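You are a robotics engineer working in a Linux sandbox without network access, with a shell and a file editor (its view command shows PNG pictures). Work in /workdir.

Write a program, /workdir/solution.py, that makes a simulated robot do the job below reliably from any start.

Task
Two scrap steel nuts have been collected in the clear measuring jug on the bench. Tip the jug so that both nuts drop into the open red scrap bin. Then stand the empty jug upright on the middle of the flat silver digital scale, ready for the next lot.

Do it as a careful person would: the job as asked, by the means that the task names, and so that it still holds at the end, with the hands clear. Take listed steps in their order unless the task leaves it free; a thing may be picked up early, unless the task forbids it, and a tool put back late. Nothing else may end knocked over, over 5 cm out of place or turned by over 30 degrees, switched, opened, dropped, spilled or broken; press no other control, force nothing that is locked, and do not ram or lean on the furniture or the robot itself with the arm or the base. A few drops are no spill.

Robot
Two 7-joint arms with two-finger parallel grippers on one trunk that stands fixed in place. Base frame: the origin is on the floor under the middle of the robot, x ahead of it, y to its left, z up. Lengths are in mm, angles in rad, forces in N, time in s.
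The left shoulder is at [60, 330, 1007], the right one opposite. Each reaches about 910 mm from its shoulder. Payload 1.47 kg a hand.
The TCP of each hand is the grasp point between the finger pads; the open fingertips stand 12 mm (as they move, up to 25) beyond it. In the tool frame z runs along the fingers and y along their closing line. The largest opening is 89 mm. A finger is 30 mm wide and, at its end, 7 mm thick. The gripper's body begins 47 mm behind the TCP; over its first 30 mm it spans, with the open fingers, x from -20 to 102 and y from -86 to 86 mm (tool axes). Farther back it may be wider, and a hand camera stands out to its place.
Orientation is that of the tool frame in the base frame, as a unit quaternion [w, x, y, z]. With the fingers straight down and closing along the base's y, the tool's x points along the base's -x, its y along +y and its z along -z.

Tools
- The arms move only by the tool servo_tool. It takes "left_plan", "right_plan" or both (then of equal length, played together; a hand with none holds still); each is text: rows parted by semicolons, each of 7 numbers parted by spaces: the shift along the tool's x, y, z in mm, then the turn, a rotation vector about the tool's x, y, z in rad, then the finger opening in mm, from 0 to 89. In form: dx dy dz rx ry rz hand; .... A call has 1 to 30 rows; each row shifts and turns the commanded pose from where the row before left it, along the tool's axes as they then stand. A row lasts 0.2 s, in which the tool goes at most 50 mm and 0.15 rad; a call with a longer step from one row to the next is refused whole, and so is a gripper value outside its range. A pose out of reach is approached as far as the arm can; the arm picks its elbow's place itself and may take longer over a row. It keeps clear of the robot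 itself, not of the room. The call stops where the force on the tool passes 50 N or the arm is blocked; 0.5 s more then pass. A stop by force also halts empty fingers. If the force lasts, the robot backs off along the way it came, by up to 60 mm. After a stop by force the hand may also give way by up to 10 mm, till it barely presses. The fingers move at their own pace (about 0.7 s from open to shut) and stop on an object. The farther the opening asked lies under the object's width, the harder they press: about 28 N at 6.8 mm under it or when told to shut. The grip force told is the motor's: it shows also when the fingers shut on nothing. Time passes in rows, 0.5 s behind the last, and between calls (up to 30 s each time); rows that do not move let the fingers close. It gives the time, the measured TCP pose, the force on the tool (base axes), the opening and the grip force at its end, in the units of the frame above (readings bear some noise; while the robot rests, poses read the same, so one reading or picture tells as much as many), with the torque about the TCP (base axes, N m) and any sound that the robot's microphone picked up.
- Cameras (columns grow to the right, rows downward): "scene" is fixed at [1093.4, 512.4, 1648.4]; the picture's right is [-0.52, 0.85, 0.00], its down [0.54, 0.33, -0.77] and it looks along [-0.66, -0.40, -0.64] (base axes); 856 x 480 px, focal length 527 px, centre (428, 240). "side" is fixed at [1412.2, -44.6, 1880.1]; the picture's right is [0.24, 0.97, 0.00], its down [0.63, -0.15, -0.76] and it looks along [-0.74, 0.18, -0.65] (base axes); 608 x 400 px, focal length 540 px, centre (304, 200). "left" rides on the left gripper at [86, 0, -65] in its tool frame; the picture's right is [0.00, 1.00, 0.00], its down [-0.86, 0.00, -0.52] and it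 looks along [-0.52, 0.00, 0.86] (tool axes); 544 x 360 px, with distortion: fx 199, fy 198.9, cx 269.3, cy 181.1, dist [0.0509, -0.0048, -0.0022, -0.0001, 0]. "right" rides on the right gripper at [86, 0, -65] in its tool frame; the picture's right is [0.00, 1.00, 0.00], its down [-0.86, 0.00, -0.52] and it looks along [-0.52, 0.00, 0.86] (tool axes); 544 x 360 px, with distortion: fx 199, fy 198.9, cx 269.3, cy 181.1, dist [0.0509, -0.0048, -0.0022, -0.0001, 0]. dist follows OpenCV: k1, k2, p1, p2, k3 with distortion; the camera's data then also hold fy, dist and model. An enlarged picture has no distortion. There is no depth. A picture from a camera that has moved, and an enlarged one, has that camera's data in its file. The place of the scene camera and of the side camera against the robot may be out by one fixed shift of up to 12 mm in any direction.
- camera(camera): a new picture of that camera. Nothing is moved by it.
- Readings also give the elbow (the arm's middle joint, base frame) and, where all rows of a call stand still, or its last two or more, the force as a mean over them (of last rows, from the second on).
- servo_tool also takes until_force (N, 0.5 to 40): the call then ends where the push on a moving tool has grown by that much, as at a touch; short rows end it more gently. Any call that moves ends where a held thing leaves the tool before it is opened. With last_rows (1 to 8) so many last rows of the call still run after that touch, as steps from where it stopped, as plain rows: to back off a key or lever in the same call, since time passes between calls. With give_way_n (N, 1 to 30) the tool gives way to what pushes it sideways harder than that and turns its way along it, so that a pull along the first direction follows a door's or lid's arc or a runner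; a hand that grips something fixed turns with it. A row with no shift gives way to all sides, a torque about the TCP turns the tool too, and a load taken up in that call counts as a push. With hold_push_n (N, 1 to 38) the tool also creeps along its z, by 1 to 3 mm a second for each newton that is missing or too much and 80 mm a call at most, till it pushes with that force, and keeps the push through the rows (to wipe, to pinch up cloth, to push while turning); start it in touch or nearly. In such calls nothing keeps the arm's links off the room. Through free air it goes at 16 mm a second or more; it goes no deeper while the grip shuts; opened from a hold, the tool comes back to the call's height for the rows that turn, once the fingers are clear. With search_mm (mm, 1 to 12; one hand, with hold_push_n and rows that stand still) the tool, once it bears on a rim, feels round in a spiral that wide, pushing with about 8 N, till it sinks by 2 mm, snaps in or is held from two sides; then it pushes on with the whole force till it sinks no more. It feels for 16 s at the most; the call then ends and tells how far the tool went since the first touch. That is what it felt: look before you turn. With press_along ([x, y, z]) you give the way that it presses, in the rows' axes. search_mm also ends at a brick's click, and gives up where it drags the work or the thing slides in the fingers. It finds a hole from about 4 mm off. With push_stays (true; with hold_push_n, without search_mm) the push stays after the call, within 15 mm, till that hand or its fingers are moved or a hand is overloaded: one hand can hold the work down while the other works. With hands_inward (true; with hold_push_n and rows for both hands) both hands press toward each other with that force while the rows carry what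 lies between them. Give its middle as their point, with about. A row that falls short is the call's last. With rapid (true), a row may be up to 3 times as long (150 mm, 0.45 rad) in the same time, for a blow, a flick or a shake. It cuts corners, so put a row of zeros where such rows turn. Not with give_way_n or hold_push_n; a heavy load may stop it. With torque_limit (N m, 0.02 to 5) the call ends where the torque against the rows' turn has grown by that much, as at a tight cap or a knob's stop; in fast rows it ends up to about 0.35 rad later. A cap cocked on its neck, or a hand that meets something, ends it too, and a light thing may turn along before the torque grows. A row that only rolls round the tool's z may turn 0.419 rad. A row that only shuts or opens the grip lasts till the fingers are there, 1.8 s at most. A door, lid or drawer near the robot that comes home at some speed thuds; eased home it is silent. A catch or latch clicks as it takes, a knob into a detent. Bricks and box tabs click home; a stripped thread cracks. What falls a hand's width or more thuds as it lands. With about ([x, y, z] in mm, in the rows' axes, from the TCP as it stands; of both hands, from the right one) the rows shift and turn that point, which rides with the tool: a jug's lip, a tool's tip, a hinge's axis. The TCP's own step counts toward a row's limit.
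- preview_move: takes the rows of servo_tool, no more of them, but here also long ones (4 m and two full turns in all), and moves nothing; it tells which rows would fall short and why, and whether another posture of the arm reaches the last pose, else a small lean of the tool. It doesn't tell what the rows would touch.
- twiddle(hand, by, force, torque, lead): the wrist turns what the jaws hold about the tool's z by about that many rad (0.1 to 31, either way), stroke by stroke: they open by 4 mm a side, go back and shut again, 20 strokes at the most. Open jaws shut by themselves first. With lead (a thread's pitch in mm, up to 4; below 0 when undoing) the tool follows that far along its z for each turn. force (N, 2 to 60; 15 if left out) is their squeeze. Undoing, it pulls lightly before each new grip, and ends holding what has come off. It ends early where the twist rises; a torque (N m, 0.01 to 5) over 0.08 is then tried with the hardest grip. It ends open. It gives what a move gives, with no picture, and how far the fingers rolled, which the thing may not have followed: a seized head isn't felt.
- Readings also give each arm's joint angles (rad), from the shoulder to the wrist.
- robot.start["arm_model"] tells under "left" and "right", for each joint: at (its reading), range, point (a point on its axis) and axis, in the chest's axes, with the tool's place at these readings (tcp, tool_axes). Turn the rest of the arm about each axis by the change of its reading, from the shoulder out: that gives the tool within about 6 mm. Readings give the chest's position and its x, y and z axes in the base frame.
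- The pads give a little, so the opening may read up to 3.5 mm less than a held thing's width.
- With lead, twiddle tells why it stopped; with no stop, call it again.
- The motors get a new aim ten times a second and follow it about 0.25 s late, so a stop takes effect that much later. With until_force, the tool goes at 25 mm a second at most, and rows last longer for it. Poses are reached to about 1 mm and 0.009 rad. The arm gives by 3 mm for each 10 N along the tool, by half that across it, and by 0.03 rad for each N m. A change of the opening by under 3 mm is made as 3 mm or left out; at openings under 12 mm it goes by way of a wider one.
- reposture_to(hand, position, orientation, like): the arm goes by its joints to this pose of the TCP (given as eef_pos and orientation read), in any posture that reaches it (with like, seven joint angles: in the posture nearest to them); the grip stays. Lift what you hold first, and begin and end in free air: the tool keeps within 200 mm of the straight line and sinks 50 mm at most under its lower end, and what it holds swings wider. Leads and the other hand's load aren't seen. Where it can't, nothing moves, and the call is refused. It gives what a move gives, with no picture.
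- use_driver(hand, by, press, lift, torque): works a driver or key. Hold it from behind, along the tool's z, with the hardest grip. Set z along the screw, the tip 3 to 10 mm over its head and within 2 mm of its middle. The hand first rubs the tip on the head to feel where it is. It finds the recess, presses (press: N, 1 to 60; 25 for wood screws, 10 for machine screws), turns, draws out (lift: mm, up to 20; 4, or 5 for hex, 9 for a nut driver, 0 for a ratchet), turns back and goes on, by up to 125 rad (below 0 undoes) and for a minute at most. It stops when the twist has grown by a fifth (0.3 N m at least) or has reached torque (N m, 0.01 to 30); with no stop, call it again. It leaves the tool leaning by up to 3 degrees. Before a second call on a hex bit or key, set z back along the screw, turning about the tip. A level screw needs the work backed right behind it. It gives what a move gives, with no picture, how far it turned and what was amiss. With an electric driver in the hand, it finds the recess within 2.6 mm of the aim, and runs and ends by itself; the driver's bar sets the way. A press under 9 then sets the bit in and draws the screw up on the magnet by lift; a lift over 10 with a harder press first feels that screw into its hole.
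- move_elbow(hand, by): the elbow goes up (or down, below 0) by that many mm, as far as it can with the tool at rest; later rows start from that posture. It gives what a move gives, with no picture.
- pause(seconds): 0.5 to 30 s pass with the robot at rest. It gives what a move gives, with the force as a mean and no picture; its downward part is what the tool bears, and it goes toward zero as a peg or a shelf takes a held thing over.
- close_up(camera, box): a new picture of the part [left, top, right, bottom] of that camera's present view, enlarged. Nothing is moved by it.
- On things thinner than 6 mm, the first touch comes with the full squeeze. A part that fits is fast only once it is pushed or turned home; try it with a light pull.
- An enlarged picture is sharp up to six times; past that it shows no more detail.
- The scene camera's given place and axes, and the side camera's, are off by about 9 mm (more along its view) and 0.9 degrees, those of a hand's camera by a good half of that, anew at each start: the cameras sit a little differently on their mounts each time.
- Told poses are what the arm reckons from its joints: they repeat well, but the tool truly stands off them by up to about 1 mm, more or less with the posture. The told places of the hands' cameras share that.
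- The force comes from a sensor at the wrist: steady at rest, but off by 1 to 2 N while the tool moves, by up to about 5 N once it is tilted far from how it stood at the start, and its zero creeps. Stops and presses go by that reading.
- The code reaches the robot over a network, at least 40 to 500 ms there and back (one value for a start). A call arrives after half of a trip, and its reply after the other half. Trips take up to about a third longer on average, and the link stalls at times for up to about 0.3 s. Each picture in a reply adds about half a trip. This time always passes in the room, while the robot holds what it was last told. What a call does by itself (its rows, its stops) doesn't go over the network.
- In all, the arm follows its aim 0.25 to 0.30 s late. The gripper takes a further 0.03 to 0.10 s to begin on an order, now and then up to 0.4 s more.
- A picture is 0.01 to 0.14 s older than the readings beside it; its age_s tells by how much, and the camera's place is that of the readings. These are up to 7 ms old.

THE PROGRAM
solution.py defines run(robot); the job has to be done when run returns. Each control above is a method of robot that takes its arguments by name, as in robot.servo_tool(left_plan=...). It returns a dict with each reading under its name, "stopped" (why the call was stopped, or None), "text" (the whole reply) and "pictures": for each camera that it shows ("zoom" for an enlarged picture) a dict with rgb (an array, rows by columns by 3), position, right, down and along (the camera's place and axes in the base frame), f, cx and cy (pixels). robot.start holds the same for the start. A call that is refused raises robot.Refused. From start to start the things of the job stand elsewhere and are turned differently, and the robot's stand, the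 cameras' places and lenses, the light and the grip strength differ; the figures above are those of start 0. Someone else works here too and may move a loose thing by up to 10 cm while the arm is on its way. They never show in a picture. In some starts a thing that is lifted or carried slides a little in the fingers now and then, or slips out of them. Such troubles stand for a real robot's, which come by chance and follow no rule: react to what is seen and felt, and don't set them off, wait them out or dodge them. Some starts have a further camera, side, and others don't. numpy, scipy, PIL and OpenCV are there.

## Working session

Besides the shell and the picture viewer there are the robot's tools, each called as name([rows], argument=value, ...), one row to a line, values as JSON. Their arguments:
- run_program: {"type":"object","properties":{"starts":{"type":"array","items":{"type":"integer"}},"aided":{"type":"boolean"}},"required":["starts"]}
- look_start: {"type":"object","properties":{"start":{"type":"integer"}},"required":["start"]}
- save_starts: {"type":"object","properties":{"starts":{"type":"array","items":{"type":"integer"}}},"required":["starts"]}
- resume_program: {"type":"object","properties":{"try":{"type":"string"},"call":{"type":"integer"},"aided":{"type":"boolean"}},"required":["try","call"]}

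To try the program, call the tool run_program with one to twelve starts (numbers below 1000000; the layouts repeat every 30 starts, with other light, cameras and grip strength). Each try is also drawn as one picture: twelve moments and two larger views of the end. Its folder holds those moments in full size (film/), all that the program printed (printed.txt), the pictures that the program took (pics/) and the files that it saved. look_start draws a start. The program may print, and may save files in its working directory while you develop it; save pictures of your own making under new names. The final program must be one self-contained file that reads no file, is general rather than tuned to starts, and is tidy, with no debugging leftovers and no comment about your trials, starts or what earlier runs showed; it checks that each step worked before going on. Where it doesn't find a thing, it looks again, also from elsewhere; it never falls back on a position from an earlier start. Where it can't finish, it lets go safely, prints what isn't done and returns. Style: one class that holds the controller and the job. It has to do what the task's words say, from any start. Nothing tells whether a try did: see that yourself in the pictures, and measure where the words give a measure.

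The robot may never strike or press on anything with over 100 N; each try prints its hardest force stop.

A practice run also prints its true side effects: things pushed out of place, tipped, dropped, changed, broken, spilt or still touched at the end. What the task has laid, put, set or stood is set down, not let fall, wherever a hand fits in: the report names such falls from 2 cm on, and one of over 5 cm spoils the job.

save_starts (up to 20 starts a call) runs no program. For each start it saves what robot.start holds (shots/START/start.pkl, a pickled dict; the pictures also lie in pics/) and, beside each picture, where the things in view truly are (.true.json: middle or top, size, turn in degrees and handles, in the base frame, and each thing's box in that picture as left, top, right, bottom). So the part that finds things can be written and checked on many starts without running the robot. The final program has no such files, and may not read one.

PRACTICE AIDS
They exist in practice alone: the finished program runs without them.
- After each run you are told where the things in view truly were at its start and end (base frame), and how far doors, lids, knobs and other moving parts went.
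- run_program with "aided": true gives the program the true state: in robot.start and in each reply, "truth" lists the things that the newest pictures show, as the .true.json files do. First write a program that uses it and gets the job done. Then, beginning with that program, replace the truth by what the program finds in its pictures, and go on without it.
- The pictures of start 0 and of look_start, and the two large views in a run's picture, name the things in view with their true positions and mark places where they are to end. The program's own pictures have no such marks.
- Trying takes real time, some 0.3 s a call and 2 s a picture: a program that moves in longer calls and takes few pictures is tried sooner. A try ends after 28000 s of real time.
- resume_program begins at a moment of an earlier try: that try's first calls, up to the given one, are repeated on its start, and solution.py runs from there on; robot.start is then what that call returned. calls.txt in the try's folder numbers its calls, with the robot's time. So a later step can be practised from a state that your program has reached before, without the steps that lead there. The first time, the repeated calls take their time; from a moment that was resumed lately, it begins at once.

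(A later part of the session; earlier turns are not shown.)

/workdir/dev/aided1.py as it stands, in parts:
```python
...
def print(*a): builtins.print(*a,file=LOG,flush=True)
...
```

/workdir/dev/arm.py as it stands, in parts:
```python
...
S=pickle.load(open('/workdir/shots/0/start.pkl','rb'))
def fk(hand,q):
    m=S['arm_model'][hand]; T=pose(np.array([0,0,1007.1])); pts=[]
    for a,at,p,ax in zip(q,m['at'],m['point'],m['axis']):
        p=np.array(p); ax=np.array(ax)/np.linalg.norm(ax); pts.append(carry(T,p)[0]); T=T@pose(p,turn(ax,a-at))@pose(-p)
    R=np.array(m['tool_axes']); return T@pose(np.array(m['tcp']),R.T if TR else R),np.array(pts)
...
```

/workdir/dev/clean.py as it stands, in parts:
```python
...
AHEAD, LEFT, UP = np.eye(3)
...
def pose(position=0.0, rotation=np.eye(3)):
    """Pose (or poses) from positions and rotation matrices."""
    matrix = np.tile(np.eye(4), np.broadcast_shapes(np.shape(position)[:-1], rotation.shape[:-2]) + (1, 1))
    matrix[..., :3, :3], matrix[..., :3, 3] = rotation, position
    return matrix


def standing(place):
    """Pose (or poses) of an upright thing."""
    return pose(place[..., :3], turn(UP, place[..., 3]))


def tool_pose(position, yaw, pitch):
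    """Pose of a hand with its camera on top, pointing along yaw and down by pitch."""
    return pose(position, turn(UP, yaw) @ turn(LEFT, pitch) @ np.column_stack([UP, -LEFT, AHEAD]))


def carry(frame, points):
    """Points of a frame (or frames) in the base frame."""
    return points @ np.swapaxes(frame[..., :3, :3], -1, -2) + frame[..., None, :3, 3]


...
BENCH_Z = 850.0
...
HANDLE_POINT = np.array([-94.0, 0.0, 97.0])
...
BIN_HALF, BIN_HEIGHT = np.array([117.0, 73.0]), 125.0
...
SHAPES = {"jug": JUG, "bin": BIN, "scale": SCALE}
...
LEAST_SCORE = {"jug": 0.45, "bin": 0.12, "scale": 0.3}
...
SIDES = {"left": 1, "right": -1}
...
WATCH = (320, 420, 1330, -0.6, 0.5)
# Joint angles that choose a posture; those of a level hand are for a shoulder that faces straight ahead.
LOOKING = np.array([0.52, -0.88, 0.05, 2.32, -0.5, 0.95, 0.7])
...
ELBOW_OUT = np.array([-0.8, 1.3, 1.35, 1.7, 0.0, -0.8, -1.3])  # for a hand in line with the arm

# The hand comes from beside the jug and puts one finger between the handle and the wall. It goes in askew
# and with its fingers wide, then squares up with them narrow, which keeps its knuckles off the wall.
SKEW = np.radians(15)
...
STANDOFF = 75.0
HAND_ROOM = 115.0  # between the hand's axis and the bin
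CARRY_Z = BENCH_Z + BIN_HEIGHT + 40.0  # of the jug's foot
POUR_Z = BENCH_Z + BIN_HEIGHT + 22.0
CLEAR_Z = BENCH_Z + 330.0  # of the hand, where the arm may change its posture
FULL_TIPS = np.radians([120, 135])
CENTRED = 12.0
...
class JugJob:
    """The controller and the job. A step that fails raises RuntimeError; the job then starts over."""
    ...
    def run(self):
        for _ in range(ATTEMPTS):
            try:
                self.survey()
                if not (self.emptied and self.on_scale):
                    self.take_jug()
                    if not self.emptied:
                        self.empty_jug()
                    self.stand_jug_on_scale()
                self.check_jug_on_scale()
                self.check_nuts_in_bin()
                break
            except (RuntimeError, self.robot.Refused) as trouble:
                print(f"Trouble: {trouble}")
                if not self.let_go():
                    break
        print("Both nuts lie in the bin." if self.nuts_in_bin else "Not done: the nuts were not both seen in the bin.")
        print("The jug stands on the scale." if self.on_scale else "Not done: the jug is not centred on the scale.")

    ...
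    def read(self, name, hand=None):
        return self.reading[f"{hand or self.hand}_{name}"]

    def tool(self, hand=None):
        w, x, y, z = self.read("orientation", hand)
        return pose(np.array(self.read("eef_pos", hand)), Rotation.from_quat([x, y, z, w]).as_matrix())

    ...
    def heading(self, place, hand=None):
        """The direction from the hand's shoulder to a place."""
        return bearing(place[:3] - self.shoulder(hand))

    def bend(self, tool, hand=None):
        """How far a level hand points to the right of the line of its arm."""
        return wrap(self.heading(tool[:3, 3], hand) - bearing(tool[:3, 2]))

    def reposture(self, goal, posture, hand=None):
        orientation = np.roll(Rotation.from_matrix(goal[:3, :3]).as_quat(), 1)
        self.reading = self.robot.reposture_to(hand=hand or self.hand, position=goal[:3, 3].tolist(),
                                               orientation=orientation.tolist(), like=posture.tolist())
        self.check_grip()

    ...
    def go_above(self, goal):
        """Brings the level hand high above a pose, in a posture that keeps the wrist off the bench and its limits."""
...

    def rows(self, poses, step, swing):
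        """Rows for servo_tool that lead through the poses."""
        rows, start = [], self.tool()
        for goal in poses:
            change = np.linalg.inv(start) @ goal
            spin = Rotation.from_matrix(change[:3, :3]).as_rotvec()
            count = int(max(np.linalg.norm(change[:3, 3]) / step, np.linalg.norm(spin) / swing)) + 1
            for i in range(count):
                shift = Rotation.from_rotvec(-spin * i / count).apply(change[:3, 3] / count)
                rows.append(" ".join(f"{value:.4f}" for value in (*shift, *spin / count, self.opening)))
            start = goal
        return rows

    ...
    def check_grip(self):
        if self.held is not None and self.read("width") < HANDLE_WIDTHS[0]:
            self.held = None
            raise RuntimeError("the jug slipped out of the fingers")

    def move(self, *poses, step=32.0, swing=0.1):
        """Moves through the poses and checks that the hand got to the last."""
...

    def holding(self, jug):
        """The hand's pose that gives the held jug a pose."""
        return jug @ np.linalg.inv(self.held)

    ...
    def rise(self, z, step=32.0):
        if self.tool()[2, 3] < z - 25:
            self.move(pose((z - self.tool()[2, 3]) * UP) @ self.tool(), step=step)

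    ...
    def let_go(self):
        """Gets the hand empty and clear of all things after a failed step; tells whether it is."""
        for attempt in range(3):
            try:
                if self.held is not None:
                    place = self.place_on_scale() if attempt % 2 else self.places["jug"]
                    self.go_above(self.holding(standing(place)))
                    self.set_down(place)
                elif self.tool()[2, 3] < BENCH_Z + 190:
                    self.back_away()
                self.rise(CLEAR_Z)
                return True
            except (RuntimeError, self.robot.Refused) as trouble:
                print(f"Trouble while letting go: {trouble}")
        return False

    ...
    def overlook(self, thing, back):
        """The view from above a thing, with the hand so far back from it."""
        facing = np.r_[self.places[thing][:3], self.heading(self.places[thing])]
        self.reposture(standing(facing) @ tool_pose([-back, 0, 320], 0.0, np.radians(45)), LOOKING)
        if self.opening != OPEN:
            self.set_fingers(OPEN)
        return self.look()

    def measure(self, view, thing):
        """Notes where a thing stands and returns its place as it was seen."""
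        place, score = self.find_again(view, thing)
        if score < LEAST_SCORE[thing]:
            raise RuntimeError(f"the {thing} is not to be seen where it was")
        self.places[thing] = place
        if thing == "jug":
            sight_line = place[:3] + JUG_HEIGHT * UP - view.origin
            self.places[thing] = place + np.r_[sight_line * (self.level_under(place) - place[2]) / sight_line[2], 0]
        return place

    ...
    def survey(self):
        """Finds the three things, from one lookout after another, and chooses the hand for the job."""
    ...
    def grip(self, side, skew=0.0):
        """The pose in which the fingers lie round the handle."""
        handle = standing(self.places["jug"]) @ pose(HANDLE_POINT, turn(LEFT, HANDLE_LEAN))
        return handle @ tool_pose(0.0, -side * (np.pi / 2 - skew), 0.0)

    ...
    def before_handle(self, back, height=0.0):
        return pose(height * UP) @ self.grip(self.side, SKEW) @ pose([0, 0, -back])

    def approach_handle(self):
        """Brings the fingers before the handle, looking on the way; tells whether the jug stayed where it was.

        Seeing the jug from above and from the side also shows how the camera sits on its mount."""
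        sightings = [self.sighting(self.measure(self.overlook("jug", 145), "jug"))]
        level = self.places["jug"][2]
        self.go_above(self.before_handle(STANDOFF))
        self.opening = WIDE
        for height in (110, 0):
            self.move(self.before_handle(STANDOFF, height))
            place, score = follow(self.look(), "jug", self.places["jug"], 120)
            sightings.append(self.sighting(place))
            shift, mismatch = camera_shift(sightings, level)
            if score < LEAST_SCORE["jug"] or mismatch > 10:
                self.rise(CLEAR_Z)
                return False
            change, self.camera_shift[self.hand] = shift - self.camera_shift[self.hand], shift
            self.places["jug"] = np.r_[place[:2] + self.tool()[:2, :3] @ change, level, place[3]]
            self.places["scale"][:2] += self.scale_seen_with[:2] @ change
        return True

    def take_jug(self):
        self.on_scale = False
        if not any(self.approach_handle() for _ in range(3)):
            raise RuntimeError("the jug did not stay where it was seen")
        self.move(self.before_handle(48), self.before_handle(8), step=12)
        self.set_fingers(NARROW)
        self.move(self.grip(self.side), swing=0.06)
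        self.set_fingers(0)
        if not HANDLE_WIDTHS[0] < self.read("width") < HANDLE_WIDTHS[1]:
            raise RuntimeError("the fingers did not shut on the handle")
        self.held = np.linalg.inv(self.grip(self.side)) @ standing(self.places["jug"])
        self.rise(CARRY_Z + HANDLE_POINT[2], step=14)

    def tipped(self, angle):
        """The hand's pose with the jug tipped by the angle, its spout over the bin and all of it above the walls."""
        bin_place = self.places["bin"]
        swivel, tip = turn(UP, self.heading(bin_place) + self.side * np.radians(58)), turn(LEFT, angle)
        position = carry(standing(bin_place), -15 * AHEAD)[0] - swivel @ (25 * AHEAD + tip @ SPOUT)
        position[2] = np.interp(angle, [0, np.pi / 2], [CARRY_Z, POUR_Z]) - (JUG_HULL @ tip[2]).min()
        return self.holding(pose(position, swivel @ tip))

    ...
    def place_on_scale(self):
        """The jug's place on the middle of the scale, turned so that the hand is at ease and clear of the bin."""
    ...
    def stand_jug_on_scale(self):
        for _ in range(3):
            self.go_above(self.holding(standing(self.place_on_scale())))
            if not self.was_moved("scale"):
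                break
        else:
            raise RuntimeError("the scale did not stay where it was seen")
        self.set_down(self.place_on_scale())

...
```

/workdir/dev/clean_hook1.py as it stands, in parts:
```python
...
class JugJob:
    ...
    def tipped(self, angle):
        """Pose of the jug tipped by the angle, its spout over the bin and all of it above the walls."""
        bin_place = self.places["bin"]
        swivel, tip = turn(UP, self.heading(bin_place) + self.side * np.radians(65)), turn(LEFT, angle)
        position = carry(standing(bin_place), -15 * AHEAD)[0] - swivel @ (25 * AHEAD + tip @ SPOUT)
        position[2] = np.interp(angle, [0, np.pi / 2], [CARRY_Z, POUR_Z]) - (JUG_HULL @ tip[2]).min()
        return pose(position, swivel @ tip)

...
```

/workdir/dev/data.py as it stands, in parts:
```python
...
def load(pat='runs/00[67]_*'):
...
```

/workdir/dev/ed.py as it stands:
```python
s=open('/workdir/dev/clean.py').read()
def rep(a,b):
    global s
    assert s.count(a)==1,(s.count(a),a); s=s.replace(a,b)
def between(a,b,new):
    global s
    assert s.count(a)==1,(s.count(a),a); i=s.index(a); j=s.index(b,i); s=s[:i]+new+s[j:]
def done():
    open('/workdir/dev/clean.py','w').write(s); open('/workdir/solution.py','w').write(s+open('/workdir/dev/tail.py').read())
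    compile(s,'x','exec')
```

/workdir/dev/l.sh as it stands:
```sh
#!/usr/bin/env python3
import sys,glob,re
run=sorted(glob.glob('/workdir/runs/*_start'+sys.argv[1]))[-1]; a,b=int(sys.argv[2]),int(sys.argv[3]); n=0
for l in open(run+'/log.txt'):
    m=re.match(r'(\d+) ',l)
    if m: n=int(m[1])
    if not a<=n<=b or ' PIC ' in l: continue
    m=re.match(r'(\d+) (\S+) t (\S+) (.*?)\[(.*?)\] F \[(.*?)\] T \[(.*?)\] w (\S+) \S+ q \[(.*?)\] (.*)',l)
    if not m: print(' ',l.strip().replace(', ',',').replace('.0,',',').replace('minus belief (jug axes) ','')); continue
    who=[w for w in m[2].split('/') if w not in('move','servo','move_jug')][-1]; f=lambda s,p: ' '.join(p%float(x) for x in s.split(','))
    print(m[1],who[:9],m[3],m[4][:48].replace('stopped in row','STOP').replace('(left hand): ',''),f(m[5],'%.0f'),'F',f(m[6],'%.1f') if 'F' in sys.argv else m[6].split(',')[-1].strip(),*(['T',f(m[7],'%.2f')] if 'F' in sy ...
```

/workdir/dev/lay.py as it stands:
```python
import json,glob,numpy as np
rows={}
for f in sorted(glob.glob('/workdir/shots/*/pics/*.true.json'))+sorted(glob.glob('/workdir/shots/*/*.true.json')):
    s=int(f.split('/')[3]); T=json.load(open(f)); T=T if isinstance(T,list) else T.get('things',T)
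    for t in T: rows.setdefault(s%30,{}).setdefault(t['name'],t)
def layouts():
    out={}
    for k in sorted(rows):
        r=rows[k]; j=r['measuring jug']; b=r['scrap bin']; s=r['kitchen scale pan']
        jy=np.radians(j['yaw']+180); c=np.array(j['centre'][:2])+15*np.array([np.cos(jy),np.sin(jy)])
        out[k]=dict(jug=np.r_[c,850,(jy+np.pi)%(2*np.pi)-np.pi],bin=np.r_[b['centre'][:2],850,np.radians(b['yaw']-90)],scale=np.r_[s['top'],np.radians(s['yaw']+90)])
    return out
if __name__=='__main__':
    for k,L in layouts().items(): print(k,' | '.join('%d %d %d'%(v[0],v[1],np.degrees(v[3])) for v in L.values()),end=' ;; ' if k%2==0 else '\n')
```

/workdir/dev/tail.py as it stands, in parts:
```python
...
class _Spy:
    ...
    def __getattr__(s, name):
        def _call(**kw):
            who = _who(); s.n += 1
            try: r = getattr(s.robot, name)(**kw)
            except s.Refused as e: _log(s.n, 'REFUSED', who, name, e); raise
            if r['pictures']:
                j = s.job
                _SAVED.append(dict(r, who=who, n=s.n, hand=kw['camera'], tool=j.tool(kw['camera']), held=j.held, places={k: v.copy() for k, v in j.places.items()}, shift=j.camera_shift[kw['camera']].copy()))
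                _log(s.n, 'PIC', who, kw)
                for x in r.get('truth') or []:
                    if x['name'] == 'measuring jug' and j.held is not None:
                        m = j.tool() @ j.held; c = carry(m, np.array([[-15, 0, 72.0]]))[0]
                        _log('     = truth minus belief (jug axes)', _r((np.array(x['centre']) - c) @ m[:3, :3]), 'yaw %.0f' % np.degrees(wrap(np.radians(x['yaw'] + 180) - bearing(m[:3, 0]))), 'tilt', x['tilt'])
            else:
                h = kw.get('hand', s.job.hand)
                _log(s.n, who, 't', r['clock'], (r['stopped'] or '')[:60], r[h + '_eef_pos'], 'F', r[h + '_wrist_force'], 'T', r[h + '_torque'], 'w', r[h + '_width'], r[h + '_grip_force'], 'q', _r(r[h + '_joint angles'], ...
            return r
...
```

```bash
cd /workdir/dev && cat > e19.py <<'E'
import pickle,sys,glob
for s in sys.argv[1:]:
    L=pickle.load(open(sorted(glob.glob('/workdir/runs/*_start'+s))[-1]+'/saved.pkl','rb')); prev=None; print(s,end=': ')
    for r in L:
        for t in r.get('truth') or []:
            if t['name']=='measuring jug' and r['held'] is None:
                c=(tuple(round(x) for x in t['centre'][:2]),round(t['yaw']))
                if c!=prev: print(r['n'],c,end=' | ')
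                prev=c
    print()
E
python3 e19.py 125 118 17 24; grep -h "set_down/servo" ../runs/021_start{125,118,17,24}/log.txt | grep stopped | sed 's/.*\(stopped in row [0-9]*\)[^[]*/\1 /' | cut -c1-125; grep -m2 -A0 "set_down" ../runs/021_start125/calls.txt | cut -c1-200; sed -n 36,42p ../runs/021_start125/calls.txt | cut -c1-260
```

```text
125: 2 ((635, 173), 180) | 44 ((639, 147), 175) | 77 ((644, 141), 172) | 110 ((647, 135), 173) | 
118: 2 ((635, 453), 180) | 47 ((643, 444), -177) | 83 ((648, 440), 176) | 119 ((656, 432), 176) | 
17: 2 ((727, 200), 180) | 44 ((732, 194), 180) | 77 ((738, 192), -179) | 110 ((741, 185), -179) | 
24: 2 ((724, 250), 180) | 44 ((727, 246), 178) | 77 ((731, 244), 178) | 110 ((736, 244), -180) | 
stopped in row 23 [558.2, 172.4, 954.9] F [0.2, 0.3, -1.3] T [0.03, 0.11, -0.03] w 9.6 28.0 q [0.01, 0.55, -0.24, 1.93, 1.47,
stopped in row 24 [560.4, 149.8, 953.8] F [0.6, 0.2, -0.9] T [-0.05, 0.04, -0.03] w 9.6 28.0 q [0.03, 0.58, -0.22, 1.88, 1.46
stopped in row 25 [566.6, 150.3, 947.4] F [0.6, -0.2, 0.1] T [0.0, 0.02, -0.05] w 9.6 27.7 q [0.02, 0.65, -0.2, 1.77, 1.42, 1
stopped in row 24 [568.4, 127.1, 952.5] F [0.2, 0.4, -1.0] T [-0.06, 0.07, -0.05] w 9.6 28.4 q [0.08, 0.5, -0.19, 2.01, 1.6, 
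stopped in row 24 [560.1, 445.5, 951.2] F [-0.1, 6.1, -1.5] T [-0.03, 0.12, -0.03] w 9.6 27.9 q [-0.6, 0.85, -0.13, 1.41, 1.1
stopped in row 24 [564.9, 444.4, 951.8] F [0.0, 5.8, -0.9] T [0.01, 0.05, -0.01] w 9.6 28.1 q [-0.71, 0.85, 0.05, 1.39, 1.1, 
stopped in row 25 [572.7, 430.1, 946.5] F [-0.1, 5.9, -0.5] T [-0.05, 0.05, 0.0] w 9.3 27.9 q [-0.6, 0.87, -0.08, 1.39, 1.18,
stopped in row 25 [650.1, 188.6, 947.4] F [0.4, -0.4, 0.4] T [0.05, -0.01, -0.01] w 9.2 27.9 q [-0.06, 0.73, -0.18, 1.65, 1.5
stopped in row 26 [656.9, 176.9, 946.4] F [0.3, -0.6, 0.1] T [0.02, 0.04, -0.01] w 9.6 27.6 q [-0.04, 0.67, -0.15, 1.74, 1.65
stopped in row 25 [660.3, 186.9, 946.3] F [0.5, -1.1, -0.3] T [0.02, 0.02, -0.04] w 9.6 27.9 q [-0.14, 0.79, -0.07, 1.54, 1.5
stopped in row 25 [663.6, 182.1, 947.3] F [0.3, -0.8, 0.0] T [0.04, 0.03, 0.01] w 9.6 28.0 q [-0.14, 0.8, -0.05, 1.52, 1.49, 
stopped in row 25 [644.4, 248.7, 949.3] F [-1.6, -1.9, -1.2] T [-0.18, 0.02, 0.31] w 9.6 28.0 q [-0.23, 0.81, -0.1, 1.5, 1.42
stopped in row 26 [647.4, 240.5, 946.1] F [-1.3, -2.0, -0.5] T [-0.14, -0.02, 0.29] w 9.2 28.0 q [-0.16, 0.78, -0.17, 1.56, 1
stopped in row 24 [652.3, 239.8, 951.5] F [-1.7, -1.6, -0.9] T [-0.18, -0.04, 0.34] w 9.6 28.1 q [-0.2, 0.78, -0.12, 1.54, 1.
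stopped in row 25 [656.9, 228.3, 950.9] F [-1.7, -2.0, -1.1] T [-0.16, 0.0, 0.35] w 9.2 28.1 q [-0.13, 0.71, -0.17, 1.67, 1.5
36 74.4 s reposture_to
37 81.3 s servo_tool
38 86.8 s servo_tool
39 88.1 s servo_tool
40 90.6 s servo_tool
41 93.0 s servo_tool
42 97.2 s reposture_to
```

```bash
cd /workdir/dev && cat > e20.py <<'E'
from arm import *
from lay import layouts
class R: start=S
def sol(hand,G,like):
    lim=np.array(S['arm_model'][hand]['range'])
    def f(q):
        T,p=fk(hand,q); E=np.linalg.inv(G)@T
        return np.r_[E[:3,3],300*Rotation.from_matrix(E[:3,:3]).as_rotvec(),1*(q-like)]
    r=least_squares(f,np.clip(like,lim[:,0]+.01,lim[:,1]-.01),bounds=lim.T); return r.x,np.linalg.norm(r.fun[:6])
def path(hand,a,b):
    P=np.array([fk(hand,a+(b-a)*t)[0][:3,3] for t in np.linspace(0,1,15)]); d=P[-1]-P[0]
    t=np.clip((P-P[0])@d/(d@d),0,1); dev=np.linalg.norm(P-P[0]-t[:,None]*d,axis=1).max()
    return 'd%d s%d'%(dev,min(P[0,2],P[-1,2])-P[:,2].min())
HALF=np.array(eval(sys.argv[1])); OUT=np.array(eval(sys.argv[2]))
if __name__=='__main__':
  for k,L in layouts().items():
    if k not in (5,6,15,16,17,28,13): continue
    j=JugJob(R); j.places=dict(L); j.hand,j.side=min(((h,s) for h in SIDES for s in(1,-1)),key=j.awkwardness); h=j.hand; s=SIDES[h]
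    j.held=np.linalg.inv(j.grip(j.side))@standing(L['jug'])
    def ov(p,back): return standing(np.r_[p[:3],j.heading(p)])@tool_pose([-back,0,320],0.,np.radians(45))
    def top(G): return pose((CLEAR_Z-G[2,3])*UP)@G
    def lk(base,G,level=False):
        l=base.copy(); l[0]-=s*j.heading(G[:3,3])
        if level: l[5]+=s*j.bend(G)
        return l
    look=tool_pose([400,s*200,1250],0,.66); q0=sol(h,look,LOOKING)[0]
    G1=ov(L['scale'],145); q1,e1=sol(h,G1,lk(HALF,G1)); G2=ov(L['jug'],145); q2,e2=sol(h,G2,lk(HALF,G2))
    G3=top(j.before_handle(75)); q3,e3=sol(h,G3,lk(OUT,G3,True))
    G4=top(j.holding(standing(j.place_on_scale()))@pose([0,0,-75])); q4,e4=sol(h,G4,lk(OUT,G4,True))
    G5=ov(L['bin'],45); q5,e5=sol(h,G5,lk(HALF,G5))
    print(k,'look>sc',path(h,q0,q1),'| >jug',path(h,q1,q2),'| >app',path(h,q2,q3),'| app>ov',path(h,q3,q2),'| app>look',path(h,q3,q0),'| set>ov',path(h,q4,q1),'| >bin',path(h,q1,q5),'| bin>look',path(h,q5,q0),'err',round(max(e1,e2,e3,e4,e5)))
    print('    ',q1.round(1),q2.round(1),q3.round(1))
E
python3 e20.py "[-1.1,.7,1.1,2.0,-.8,.9,.2]" "[-1.2,1.4,1.4,1.9,0,-.6,-1.3]"
```

```text
5 look>sc d54 s40 | >jug d71 s58 | >app d348 s340 | app>ov d348 s340 | app>look d405 s368 | set>ov d98 s0 | >bin d6 s0 | bin>look d70 s23 err 0
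     [-0.3  0.4  1.3  1.5 -0.7  0.8  0.4] [-0.1 -0.6  0.3  2.3  0.3  0.6 -0.2] [-1.6  1.5  1.9  2.2  0.   0.6 -1.3]
6 look>sc d47 s0 | >jug d31 s0 | >app d280 s261 | app>ov d280 s261 | app>look d315 s300 | set>ov d154 s142 | >bin d5 s0 | bin>look d64 s5 err 0
     [-0.6 -0.1  0.8  1.8  0.2  0.6 -0.1] [ 0.4 -0.5  0.3  2.2  0.3  0.6 -0.2] [-0.8  1.4  1.8  1.8  0.1  1.  -1.4]
13 look>sc d21 s0 | >jug d27 s0 | >app d311 s297 | app>ov d311 s297 | app>look d377 s316 | set>ov d85 s42 | >bin d5 s0 | bin>look d30 s0 err 0
     [-0.1 -0.3  0.6  2.   0.3  0.6 -0.2] [-0.3 -0.7  0.2  2.4  0.3  0.6 -0.2] [-1.7  1.5  1.9  1.9  0.1  1.1 -1.4]
15 look>sc d30 s0 | >jug d25 s0 | >app d220 s174 | app>ov d220 s174 | app>look d305 s206 | set>ov d119 s105 | >bin d74 s60 | bin>look d117 s68 err 0
     [-0.2 -0.3  0.6  2.   0.3  0.6 -0.2] [-0.6 -0.5  0.4  2.2  0.3  0.6 -0.2] [-1.5  1.4  1.7  1.3  0.1  1.5 -1.4]
16 look>sc d62 s44 | >jug d70 s58 | >app d296 s282 | app>ov d296 s282 | app>look d386 s325 | set>ov d98 s0 | >bin d16 s0 | bin>look d111 s0 err 0
     [-0.4  0.4  1.3  1.6 -0.7  0.7  0.4] [-0.3 -0.5  0.3  2.2  0.3  0.6 -0.2] [-1.5  1.4  1.9  2.   0.1  0.9 -1.3]
17 look>sc d61 s4 | >jug d27 s17 | >app d245 s228 | app>ov d245 s228 | app>look d371 s301 | set>ov d118 s0 | >bin d14 s0 | bin>look d80 s56 err 0
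     [-0.1  0.6  1.1  1.2 -0.8  0.9  0.4] [-0.4 -0.3  0.5  2.1  0.3  0.6 -0.2] [-1.4  1.4  1.8  1.9  0.   0.8 -1.3]
28 look>sc d22 s0 | >jug d26 s0 | >app d262 s229 | app>ov d262 s229 | app>look d328 s249 | set>ov d178 s163 | >bin d6 s0 | bin>look d31 s0 err 0
     [-0.  -0.4  0.4  2.1  0.3  0.6 -0.2] [-0.5 -0.6  0.2  2.3  0.3  0.6 -0.2] [-1.7  1.4  1.8  1.5  0.1  1.5 -1.4]
```

```bash
cd /workdir/dev && cat > e21.py <<'E'
import sys; sys.argv=['x','[0]','[0]']
from e20 import *
def tilt(hand,a,b):
    return max(np.degrees(np.arccos(fk(hand,a+(b-a)*t)[0][2,0])) for t in np.linspace(0,1,15))
for k,L in layouts().items():
    if k not in (5,15,16,17,28,13,24): continue
    j=JugJob(R); j.places=dict(L); j.hand,j.side=min(((h,s) for h in SIDES for s in(1,-1)),key=j.awkwardness); h=j.hand; s=SIDES[h]
    j.held=np.linalg.inv(j.grip(j.side))@standing(L['jug'])
    at=lambda G,z: pose((z-G[2,3])*UP)@G
    G=j.holding(standing(j.place_on_scale())); out=[]
    for z0,z1 in((1180,1180),(1300,1180),(1350,1150),(1280,1280)):
        qa,ea=sol(h,at(j.tipped(0.),z0),np.array([.4,0,0,2,2.4,.5,-2.5]))
        like=ELBOW_OUT.copy(); like[0]-=s*j.heading(G[:3,3]); qb,eb=sol(h,at(G,z1),like)
        out.append(path(h,qa,qb)+' t%d e%d'%(tilt(h,qa,qb),max(ea,eb)))
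    print(k,' | '.join(out),qa.round(1),qb.round(1))
E
python3 e21.py
```

```text
5 d140 s125 t26 e0 | d61 s37 t21 e0 | d36 s15 t20 e0 | d35 s33 t12 e0 [ 0.6 -0.   0.2  1.8  2.   0.4 -2.1] [ 0.7  0.7  0.5  1.1  0.6 -0.2 -0.9]
13 d188 s177 t46 e0 | d125 s79 t38 e0 | d84 s39 t33 e0 | d159 s96 t33 e0 [ 0.7 -0.6  0.   2.3  2.1  0.2 -2.2] [ 0.1  0.8  1.5  1.4  0.8 -0.9 -1.7]
15 d248 s245 t42 e0 | d159 s159 t34 e0 | d126 s125 t32 e0 | d146 s146 t25 e0 [ 0.4 -0.1 -0.   1.8  2.1  0.4 -2.1] [-0.4  0.6  1.5  1.7  0.8 -0.6 -1.4]
16 d138 s137 t24 e0 | d64 s59 t18 e0 | d51 s49 t19 e0 | d45 s43 t11 e0 [ 0.5  0.3  0.   1.4  1.9  0.4 -2. ] [ 0.5  0.6  0.5  1.2  0.6 -0.3 -0.9]
17 d40 s40 t17 e0 | d18 s0 t10 e0 | d47 s0 t10 e0 | d62 s0 t9 e6 [ 0.5 -0.1  0.1  1.8  2.1  0.4 -2.1] [ 0.8  1.1 -0.   0.4 -0.   0.1 -0. ]
24 d37 s26 t15 e0 | d39 s0 t9 e0 | d136 s0 t15 e0 | d146 s7 t13 e0 [ 0.6 -0.3  0.1  2.   2.1  0.3 -2.2] [ 1.   0.9 -0.6  0.8  0.3 -0.   0.1]
28 d255 s253 t54 e0 | d175 s168 t47 e0 | d132 s129 t40 e0 | d203 s192 t40 e0 [ 0.6 -0.6 -0.1  2.3  2.2  0.1 -2.2] [-0.5  0.7  1.8  1.8  0.8 -0.8 -1.6]
```

```bash
cd /workdir/dev && python3 e20.py "[-1.8,.8,1.9,2.0,-.8,.9,.4]" "[-1.2,1.4,1.6,1.9,0,-.6,-1.3]"; cat > e22.py <<'E'
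import sys; sys.argv=['x','[0]','[0]']
from e20 import *
for k,L in layouts().items():
    if k not in (5,6,15,16,17,28,13): continue
    j=JugJob(R); j.places=dict(L); j.hand,j.side=min(((h,s) for h in SIDES for s in(1,-1)),key=j.awkwardness); h=j.hand; s=SIDES[h]
    ov=lambda p,back: standing(np.r_[p[:3],j.heading(p)])@tool_pose([-back,0,320],0.,np.radians(45))
    q=sol(h,ov(L['jug'],145),LOOKING)[0]; G=j.before_handle(75); G=pose((CLEAR_Z-G[2,3])*UP)@G; out=[]
    for like in ([0,.3,0,1.8,1.6,1.8,-2.2],[-.8,.7,.9,1.9,.9,1.4,-1.9],[-1.2,1.4,1.6,1.9,0,.8,-1.3]):
        like=np.array(like); like[0]-=s*j.heading(G[:3,3]); q2,e=sol(h,G,like); out.append(path(h,q,q2)+str(q2.round(1))); q=q2
    print(k,' | '.join(out))
E
python3 e22.py
```

```text
5 look>sc d94 s77 | >jug d40 s0 | >app d13 s1 | app>ov d13 s1 | app>look d406 s368 | set>ov d131 s0 | >bin d6 s0 | bin>look d116 s58 err 0
     [-0.3  0.7  1.6  1.5 -1.   0.9  0.5] [-1.8  0.9  2.4  2.3 -1.   1.   0.7] [-1.6  1.5  1.9  2.2 -0.   0.6 -1.2]
6 look>sc d165 s136 | >jug d32 s2 | >app d19 s0 | app>ov d19 s0 | app>look d319 s303 | set>ov d31 s0 | >bin d31 s0 | bin>look d108 s32 err 0
     [-1.3  0.5  1.8  1.8 -0.9  0.8  0.5] [-1.2  0.8  2.3  2.2 -1.   0.9  0.7] [-0.8  1.5  1.9  1.8  0.1  1.  -1.3]
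13 look>sc d191 s188 | >jug d30 s0 | >app d14 s0 | app>ov d14 s0 | app>look d381 s319 | set>ov d186 s0 | >bin d5 s0 | bin>look d231 s225 err 0
     [-1.2  0.6  2.1  1.9 -0.9  0.8  0.6] [-2.1  0.9  2.5  2.3 -1.   1.   0.7] [-1.7  1.5  1.9  1.9  0.1  1.1 -1.3]
15 look>sc d200 s194 | >jug d26 s0 | >app d35 s0 | app>ov d35 s0 | app>look d311 s210 | set>ov d145 s0 | >bin d8 s0 | bin>look d151 s96 err 0
     [-1.4  0.6  2.1  1.9 -0.9  0.8  0.6] [-2.1  0.8  2.3  2.2 -1.   0.9  0.7] [-1.5  1.4  1.8  1.3  0.1  1.5 -1.4]
16 look>sc d103 s81 | >jug d35 s0 | >app d17 s0 | app>ov d17 s0 | app>look d388 s327 | set>ov d130 s0 | >bin d17 s0 | bin>look d158 s0 err 0
     [-0.5  0.6  1.6  1.5 -1.   0.9  0.5] [-1.8  0.8  2.3  2.2 -1.   0.9  0.7] [-1.5  1.5  1.9  2.   0.   0.8 -1.3]
17 look>sc d104 s28 | >jug d49 s0 | >app d21 s0 | app>ov d21 s0 | app>look d374 s303 | set>ov d148 s0 | >bin d13 s0 | bin>look d118 s91 err 0
     [-0.1  0.8  1.4  1.2 -1.2  1.   0.5] [-1.7  0.6  2.1  2.  -1.   0.8  0.6] [-1.3  1.4  1.8  1.9  0.   0.8 -1.3]
28 look>sc d244 s241 | >jug d27 s0 | >app d23 s0 | app>ov d23 s0 | app>look d333 s253 | set>ov d159 s0 | >bin d6 s0 | bin>look d254 s238 err 0
     [-1.5  0.7  2.3  2.1 -1.   0.9  0.6] [-2.3  0.9  2.4  2.3 -1.   1.   0.7] [-1.7  1.4  1.8  1.5  0.1  1.5 -1.4]
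5 d113 s106[-0.1 -0.1 -0.3  2.1  1.5  1.7 -2.1] | d2 s0[-0.9 -0.1  0.5  2.1  1.6  1.7 -2.1] | d240 s221[-1.6  1.5  1.9  2.2 -0.   0.6 -1.2]
6 d105 s101[ 0.4  0.3 -0.2  1.7  1.5  1.9 -2.1] | d31 s30[-0.6  0.4  0.9  1.7  1.2  1.6 -2. ] | d91 s76[-0.8  1.5  1.9  1.8  0.1  1.  -1.3]
13 d112 s103[-0.5  0.3 -0.3  1.7  1.4  2.1 -2.1] | d23 s22[-1.5  0.4  0.9  1.8  1.2  1.8 -2. ] | d96 s81[-1.7  1.5  1.9  1.9  0.1  1.1 -1.3]
15 d89 s86[-0.7  0.7 -0.1  1.2  1.5  2.2 -1.9] | d35 s34[-1.3  0.8  0.9  1.2  0.9  1.8 -1.8] | d42 s29[-1.5  1.4  1.8  1.3  0.1  1.5 -1.4]
16 d114 s107[-0.2  0.2 -0.3  1.8  1.5  1.8 -2.1] | d16 s15[-1.2  0.2  0.8  1.8  1.4  1.6 -2.1] | d138 s121[-1.5  1.5  1.9  2.   0.   0.8 -1.3]
17 d107 s103[-0.2  0.3 -0.2  1.7  1.6  1.7 -2. ] | d28 s27[-1.1  0.4  0.9  1.8  1.3  1.4 -2. ] | d116 s99[-1.3  1.4  1.8  1.9  0.   0.8 -1.3]
28 d93 s88[-0.8  0.5 -0.2  1.4  1.4  2.2 -2. ] | d37 s36[-1.5  0.7  1.   1.4  0.9  1.8 -1.9] | d50 s37[-1.6  1.4  1.8  1.5  0.1  1.5 -1.4]
```

```bash
cd /workdir/dev && python3 - <<'E'
exec(open('/workdir/dev/ed.py').read())
between('# Joint angles that choose a posture','\n# The hand comes from beside','''# Joint angles that choose a posture. The working one is for a shoulder that faces straight ahead and a level
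# hand bent inward; its elbow leans outward, so that it can later swing out to that side.
LOOKING = np.array([0.52, -0.88, 0.05, 2.32, -0.5, 0.95, 0.7])
WORKING = np.array([-0.8, 0.6, 0.8, 1.8, 1.3, 1.6, -2.0])
''')
between('''    def reposture(self, goal, posture, hand=None):''','''    def rows(self''','''    def travel(self, goal, posture=None, hand=None):
        """Takes an empty hand through free air, in the given posture if it can, else in the nearest."""
        hand, orientation = hand or self.hand, np.roll(Rotation.from_matrix(goal[:3, :3]).as_quat(), 1)
        like = self.read("joint angles", hand) if posture is None else posture.tolist()
        try:
            self.reading = self.robot.reposture_to(
                hand=hand, position=goal[:3, 3].tolist(), orientation=orientation.tolist(), like=like)
        except self.robot.Refused:
            if posture is None:
                raise
            self.travel(goal, None, hand)

    def go_to_station(self, hand, station):
        x, y, z, yaw, pitch = station
        self.travel(tool_pose([x, SIDES[hand] * y, z], SIDES[hand] * yaw, pitch), LOOKING, hand)

    def working_posture(self, tool):
        """Joint angles with the elbow up for a level hand that is bent well inward; else none is asked."""
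        if SIDES[self.hand] * self.bend(tool) < np.radians(35):
            return None
        return WORKING - SIDES[self.hand] * self.heading(tool[:3, 3]) * np.eye(7)[0]

    def swing_elbow_out(self):
        """With the elbow out and level with the hand, the wrist can straighten without meeting a joint's limit."""
        drop = self.read("elbow")[2] - self.tool()[2, 3]
        if drop > 30:
            self.reading = self.robot.move_elbow(hand=self.hand, by=-drop)
            self.check_grip()

''')
rep('''    def holding(self, jug):''','''    def carry_over(self, place):
        self.rise(CARRY_Z)
        self.move(at_height(self.holding(standing(place)), CARRY_Z))

    def holding(self, jug):''')
rep('''def carry(frame, points):''','''def at_height(frame, z):
    return pose((z - frame[2, 3]) * UP) @ frame


def carry(frame, points):''')
rep("self.move(pose((z - self.tool()[2, 3]) * UP) @ self.tool(), step=step)","self.move(at_height(self.tool(), z), step=step)")
rep('''CARRY_Z = BENCH_Z + BIN_HEIGHT + 40.0  # of the jug's foot
POUR_Z = BENCH_Z + BIN_HEIGHT + 22.0
CLEAR_Z = BENCH_Z + 330.0  # of the hand, where the arm may change its posture
''','''UPRIGHT_Z, POUR_Z = BENCH_Z + BIN_HEIGHT + 45.0, BENCH_Z + BIN_HEIGHT + 22.0  # of the jug's lowest point
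CARRY_Z = UPRIGHT_Z + HANDLE_POINT[2]  # of the hand
CLEAR_Z = BENCH_Z + 330.0  # of the hand, where the arm may change its posture
''')
rep("[CARRY_Z, POUR_Z]","[UPRIGHT_Z, POUR_Z]")
rep("        self.rise(CARRY_Z + HANDLE_POINT[2], step=14)\n","        self.rise(CARRY_Z, step=14)\n        self.swing_elbow_out()\n")
rep("self.go_above(self.holding(standing(place)))","self.carry_over(place)")
rep("self.go_above(self.holding(standing(self.place_on_scale())))","self.carry_over(self.place_on_scale())")
rep("self.reposture(standing(facing) @ tool_pose([-back, 0, 320], 0.0, np.radians(45)), LOOKING)","self.travel(standing(facing) @ tool_pose([-back, 0, 320], 0.0, np.radians(45)))")
rep("        self.go_above(self.before_handle(STANDOFF))\n","        top = at_height(self.before_handle(STANDOFF), CLEAR_Z)\n        self.travel(top, self.working_posture(top))\n")
rep("self.side * np.radians(58)","self.side * np.radians(65)")
rep('''                self.survey()
                if not''','''                if len(self.places) < len(SHAPES):
                    self.survey()
                if not''')
rep('''        if score < LEAST_SCORE[thing]:
            raise RuntimeError(f"the {thing} is not to be seen where it was")
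        self.places[thing] = place
''','''        if score < LEAST_SCORE[thing]:
            del self.places[thing]
            raise RuntimeError(f"the {thing} is not to be seen where it was")
        self.places[thing] = place
''')
done()
t=open('tail.py').read()
t=t.replace("'ez%d' % r[h + '_elbow'][2]","'e%d,%d' % tuple(r[h + '_elbow'][1:])")
t=t.replace("if x['name'] == 'measuring jug' and j.held is not None:","if x['name'] == 'measuring jug' and j.held is not None and 'box' not in kw:")
open('tail.py','w').write(t); done()
E
sed -i 's/if w not in(.move.,.servo.,.move_jug.)/if w not in("move","servo","move_jug","travel")/' l.sh
```

```text
(no output)
```

run_program(starts=[125,118,17], aided=true)

```text
start 125: the program ran to its end; ended at 105 s after 51 calls; force stops 0; side effects: none; picture: runs/022_start125/film.png
truly, at the start (base frame, mm): measuring jug middle [635.0, 173.0, 922.0], turned 180.0 degrees; scrap bin middle [722.0, -13.0, 912.0], turned 74.0 degrees; M16 nut middle [630.0, 173.0, 860.0], turned -90.0 degrees; M16 nut middle [670.0, 173.0, 860.0], turned -90.0 degrees; kitchen scale pan top [658.0, -237.0, 868.0], turned -90.0 degrees; kitchen scale tare button middle [554.0, -292.0, 869.0], slid to -0.0 (shut 0.0, open 2.0)
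truly, at the end (base frame, mm): measuring jug middle [650.0, -237.0, 940.0], turned -148.0 degrees; scrap bin middle [723.0, -13.0, 912.0], turned 74.0 degrees; M16 nut middle [800.0, 21.0, 866.0], turned 170.0 degrees; M16 nut middle [727.0, 19.0, 866.0], turned -175.0 degrees; kitchen scale pan top [658.0, -237.0, 868.0], turned -90.0 degrees; kitchen scale middle [640.0, -237.0, 859.0], turned -90.0 degrees; small bronze bush middle [820.0, -267.0, 871.0], turned -90.0 degrees; kitchen scale tare button middle [554.0, -292.0, 869.0], slid to -0.0 (shut 0.0, open 2.0); small bronze bush middle [870.0, -267.0, 871.0], turned -70.0 degrees; left bench drawer middle [697.0, 117.0, 734.0], slid to 0.0 (shut 0.0, open 400.0)
truly, parts that move: kitchen scale tare button slides from 0 (shut) to 2 (open) mm: -0 at the start, -0 to -0 on the way, -0 at the end; left bench drawer slides from 0 (shut) to 400 (open) mm: 0 at the start, 0 to 0 on the way, 0 at the end; right bench drawer slides from 0 (shut) to 400 (open) mm: 0 at the start, 0 to 0 on the way, 0 at the end
Both nuts lie in the bin.
The jug stands on the scale.

start 118: the program ran to its end; ended at 99 s after 54 calls; force stops 0; side effects: none; picture: runs/022_start118/film.png
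truly, at the start (base frame, mm): measuring jug middle [635.0, 453.0, 922.0], turned 180.0 degrees; scrap bin middle [615.0, 260.0, 912.0], turned 88.0 degrees; M16 nut middle [630.0, 453.0, 860.0], turned -90.0 degrees; M16 nut middle [670.0, 453.0, 860.0], turned -90.0 degrees; kitchen scale pan top [658.0, 43.0, 868.0], turned -90.0 degrees; kitchen scale tare button middle [554.0, -12.0, 869.0], slid to -0.0 (shut 0.0, open 2.0)
truly, at the end (base frame, mm): measuring jug middle [654.0, 32.0, 940.0], turned -127.0 degrees; scrap bin middle [615.0, 259.0, 912.0], turned 88.0 degrees; M16 nut middle [578.0, 292.0, 860.0], turned -125.0 degrees; M16 nut middle [597.0, 245.0, 860.0], turned -52.0 degrees; kitchen scale pan top [658.0, 43.0, 868.0], turned -90.0 degrees; kitchen scale middle [640.0, 43.0, 859.0], turned -90.0 degrees; kitchen scale tare button middle [554.0, -12.0, 869.0], slid to -0.0 (shut 0.0, open 2.0)
truly, parts that move: kitchen scale tare button slides from 0 (shut) to 2 (open) mm: -0 at the start, -0 to -0 on the way, -0 at the end; left bench drawer slides from 0 (shut) to 400 (open) mm: 0 at the start, 0 to 0 on the way, 0 at the end
Both nuts lie in the bin.
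The jug stands on the scale.

start 17: the program ran to its end; ended at 91 s after 51 calls; force stops 0; side effects: none; picture: runs/022_start17/film.png
truly, at the start (base frame, mm): measuring jug middle [727.0, 200.0, 922.0], turned 180.0 degrees; scrap bin middle [685.0, 7.0, 912.0], turned -112.0 degrees; M16 nut middle [722.0, 200.0, 860.0], turned -90.0 degrees; M16 nut middle [762.0, 200.0, 860.0], turned -90.0 degrees; kitchen scale pan top [750.0, -210.0, 868.0], turned -90.0 degrees
truly, at the end (base frame, mm): measuring jug middle [744.0, -219.0, 940.0], turned -135.0 degrees; scrap bin middle [685.0, 7.0, 912.0], turned -112.0 degrees; M16 nut middle [795.0, 23.0, 866.0], turned -20.0 degrees; M16 nut middle [710.0, 13.0, 866.0], turned -1.0 degrees; kitchen scale pan top [750.0, -210.0, 868.0], turned -90.0 degrees; kitchen scale middle [732.0, -210.0, 859.0], turned -90.0 degrees; kitchen scale tare button middle [646.0, -265.0, 869.0], slid to -0.0 (shut 0.0, open 2.0); left bench drawer middle [747.0, 67.0, 734.0], slid to 0.0 (shut 0.0, open 400.0)
truly, parts that move: kitchen scale tare button slides from 0 (shut) to 2 (open) mm: -0 at the start, -0 to -0 on the way, -0 at the end; left bench drawer slides from 0 (shut) to 400 (open) mm: 0 at the start, 0 to 0 on the way, 0 at the end; right bench drawer slides from 0 (shut) to 400 (open) mm: 0 at the start, 0 to 0 on the way, 0 at the end
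Both nuts lie in the bin.
The jug stands on the scale.
```

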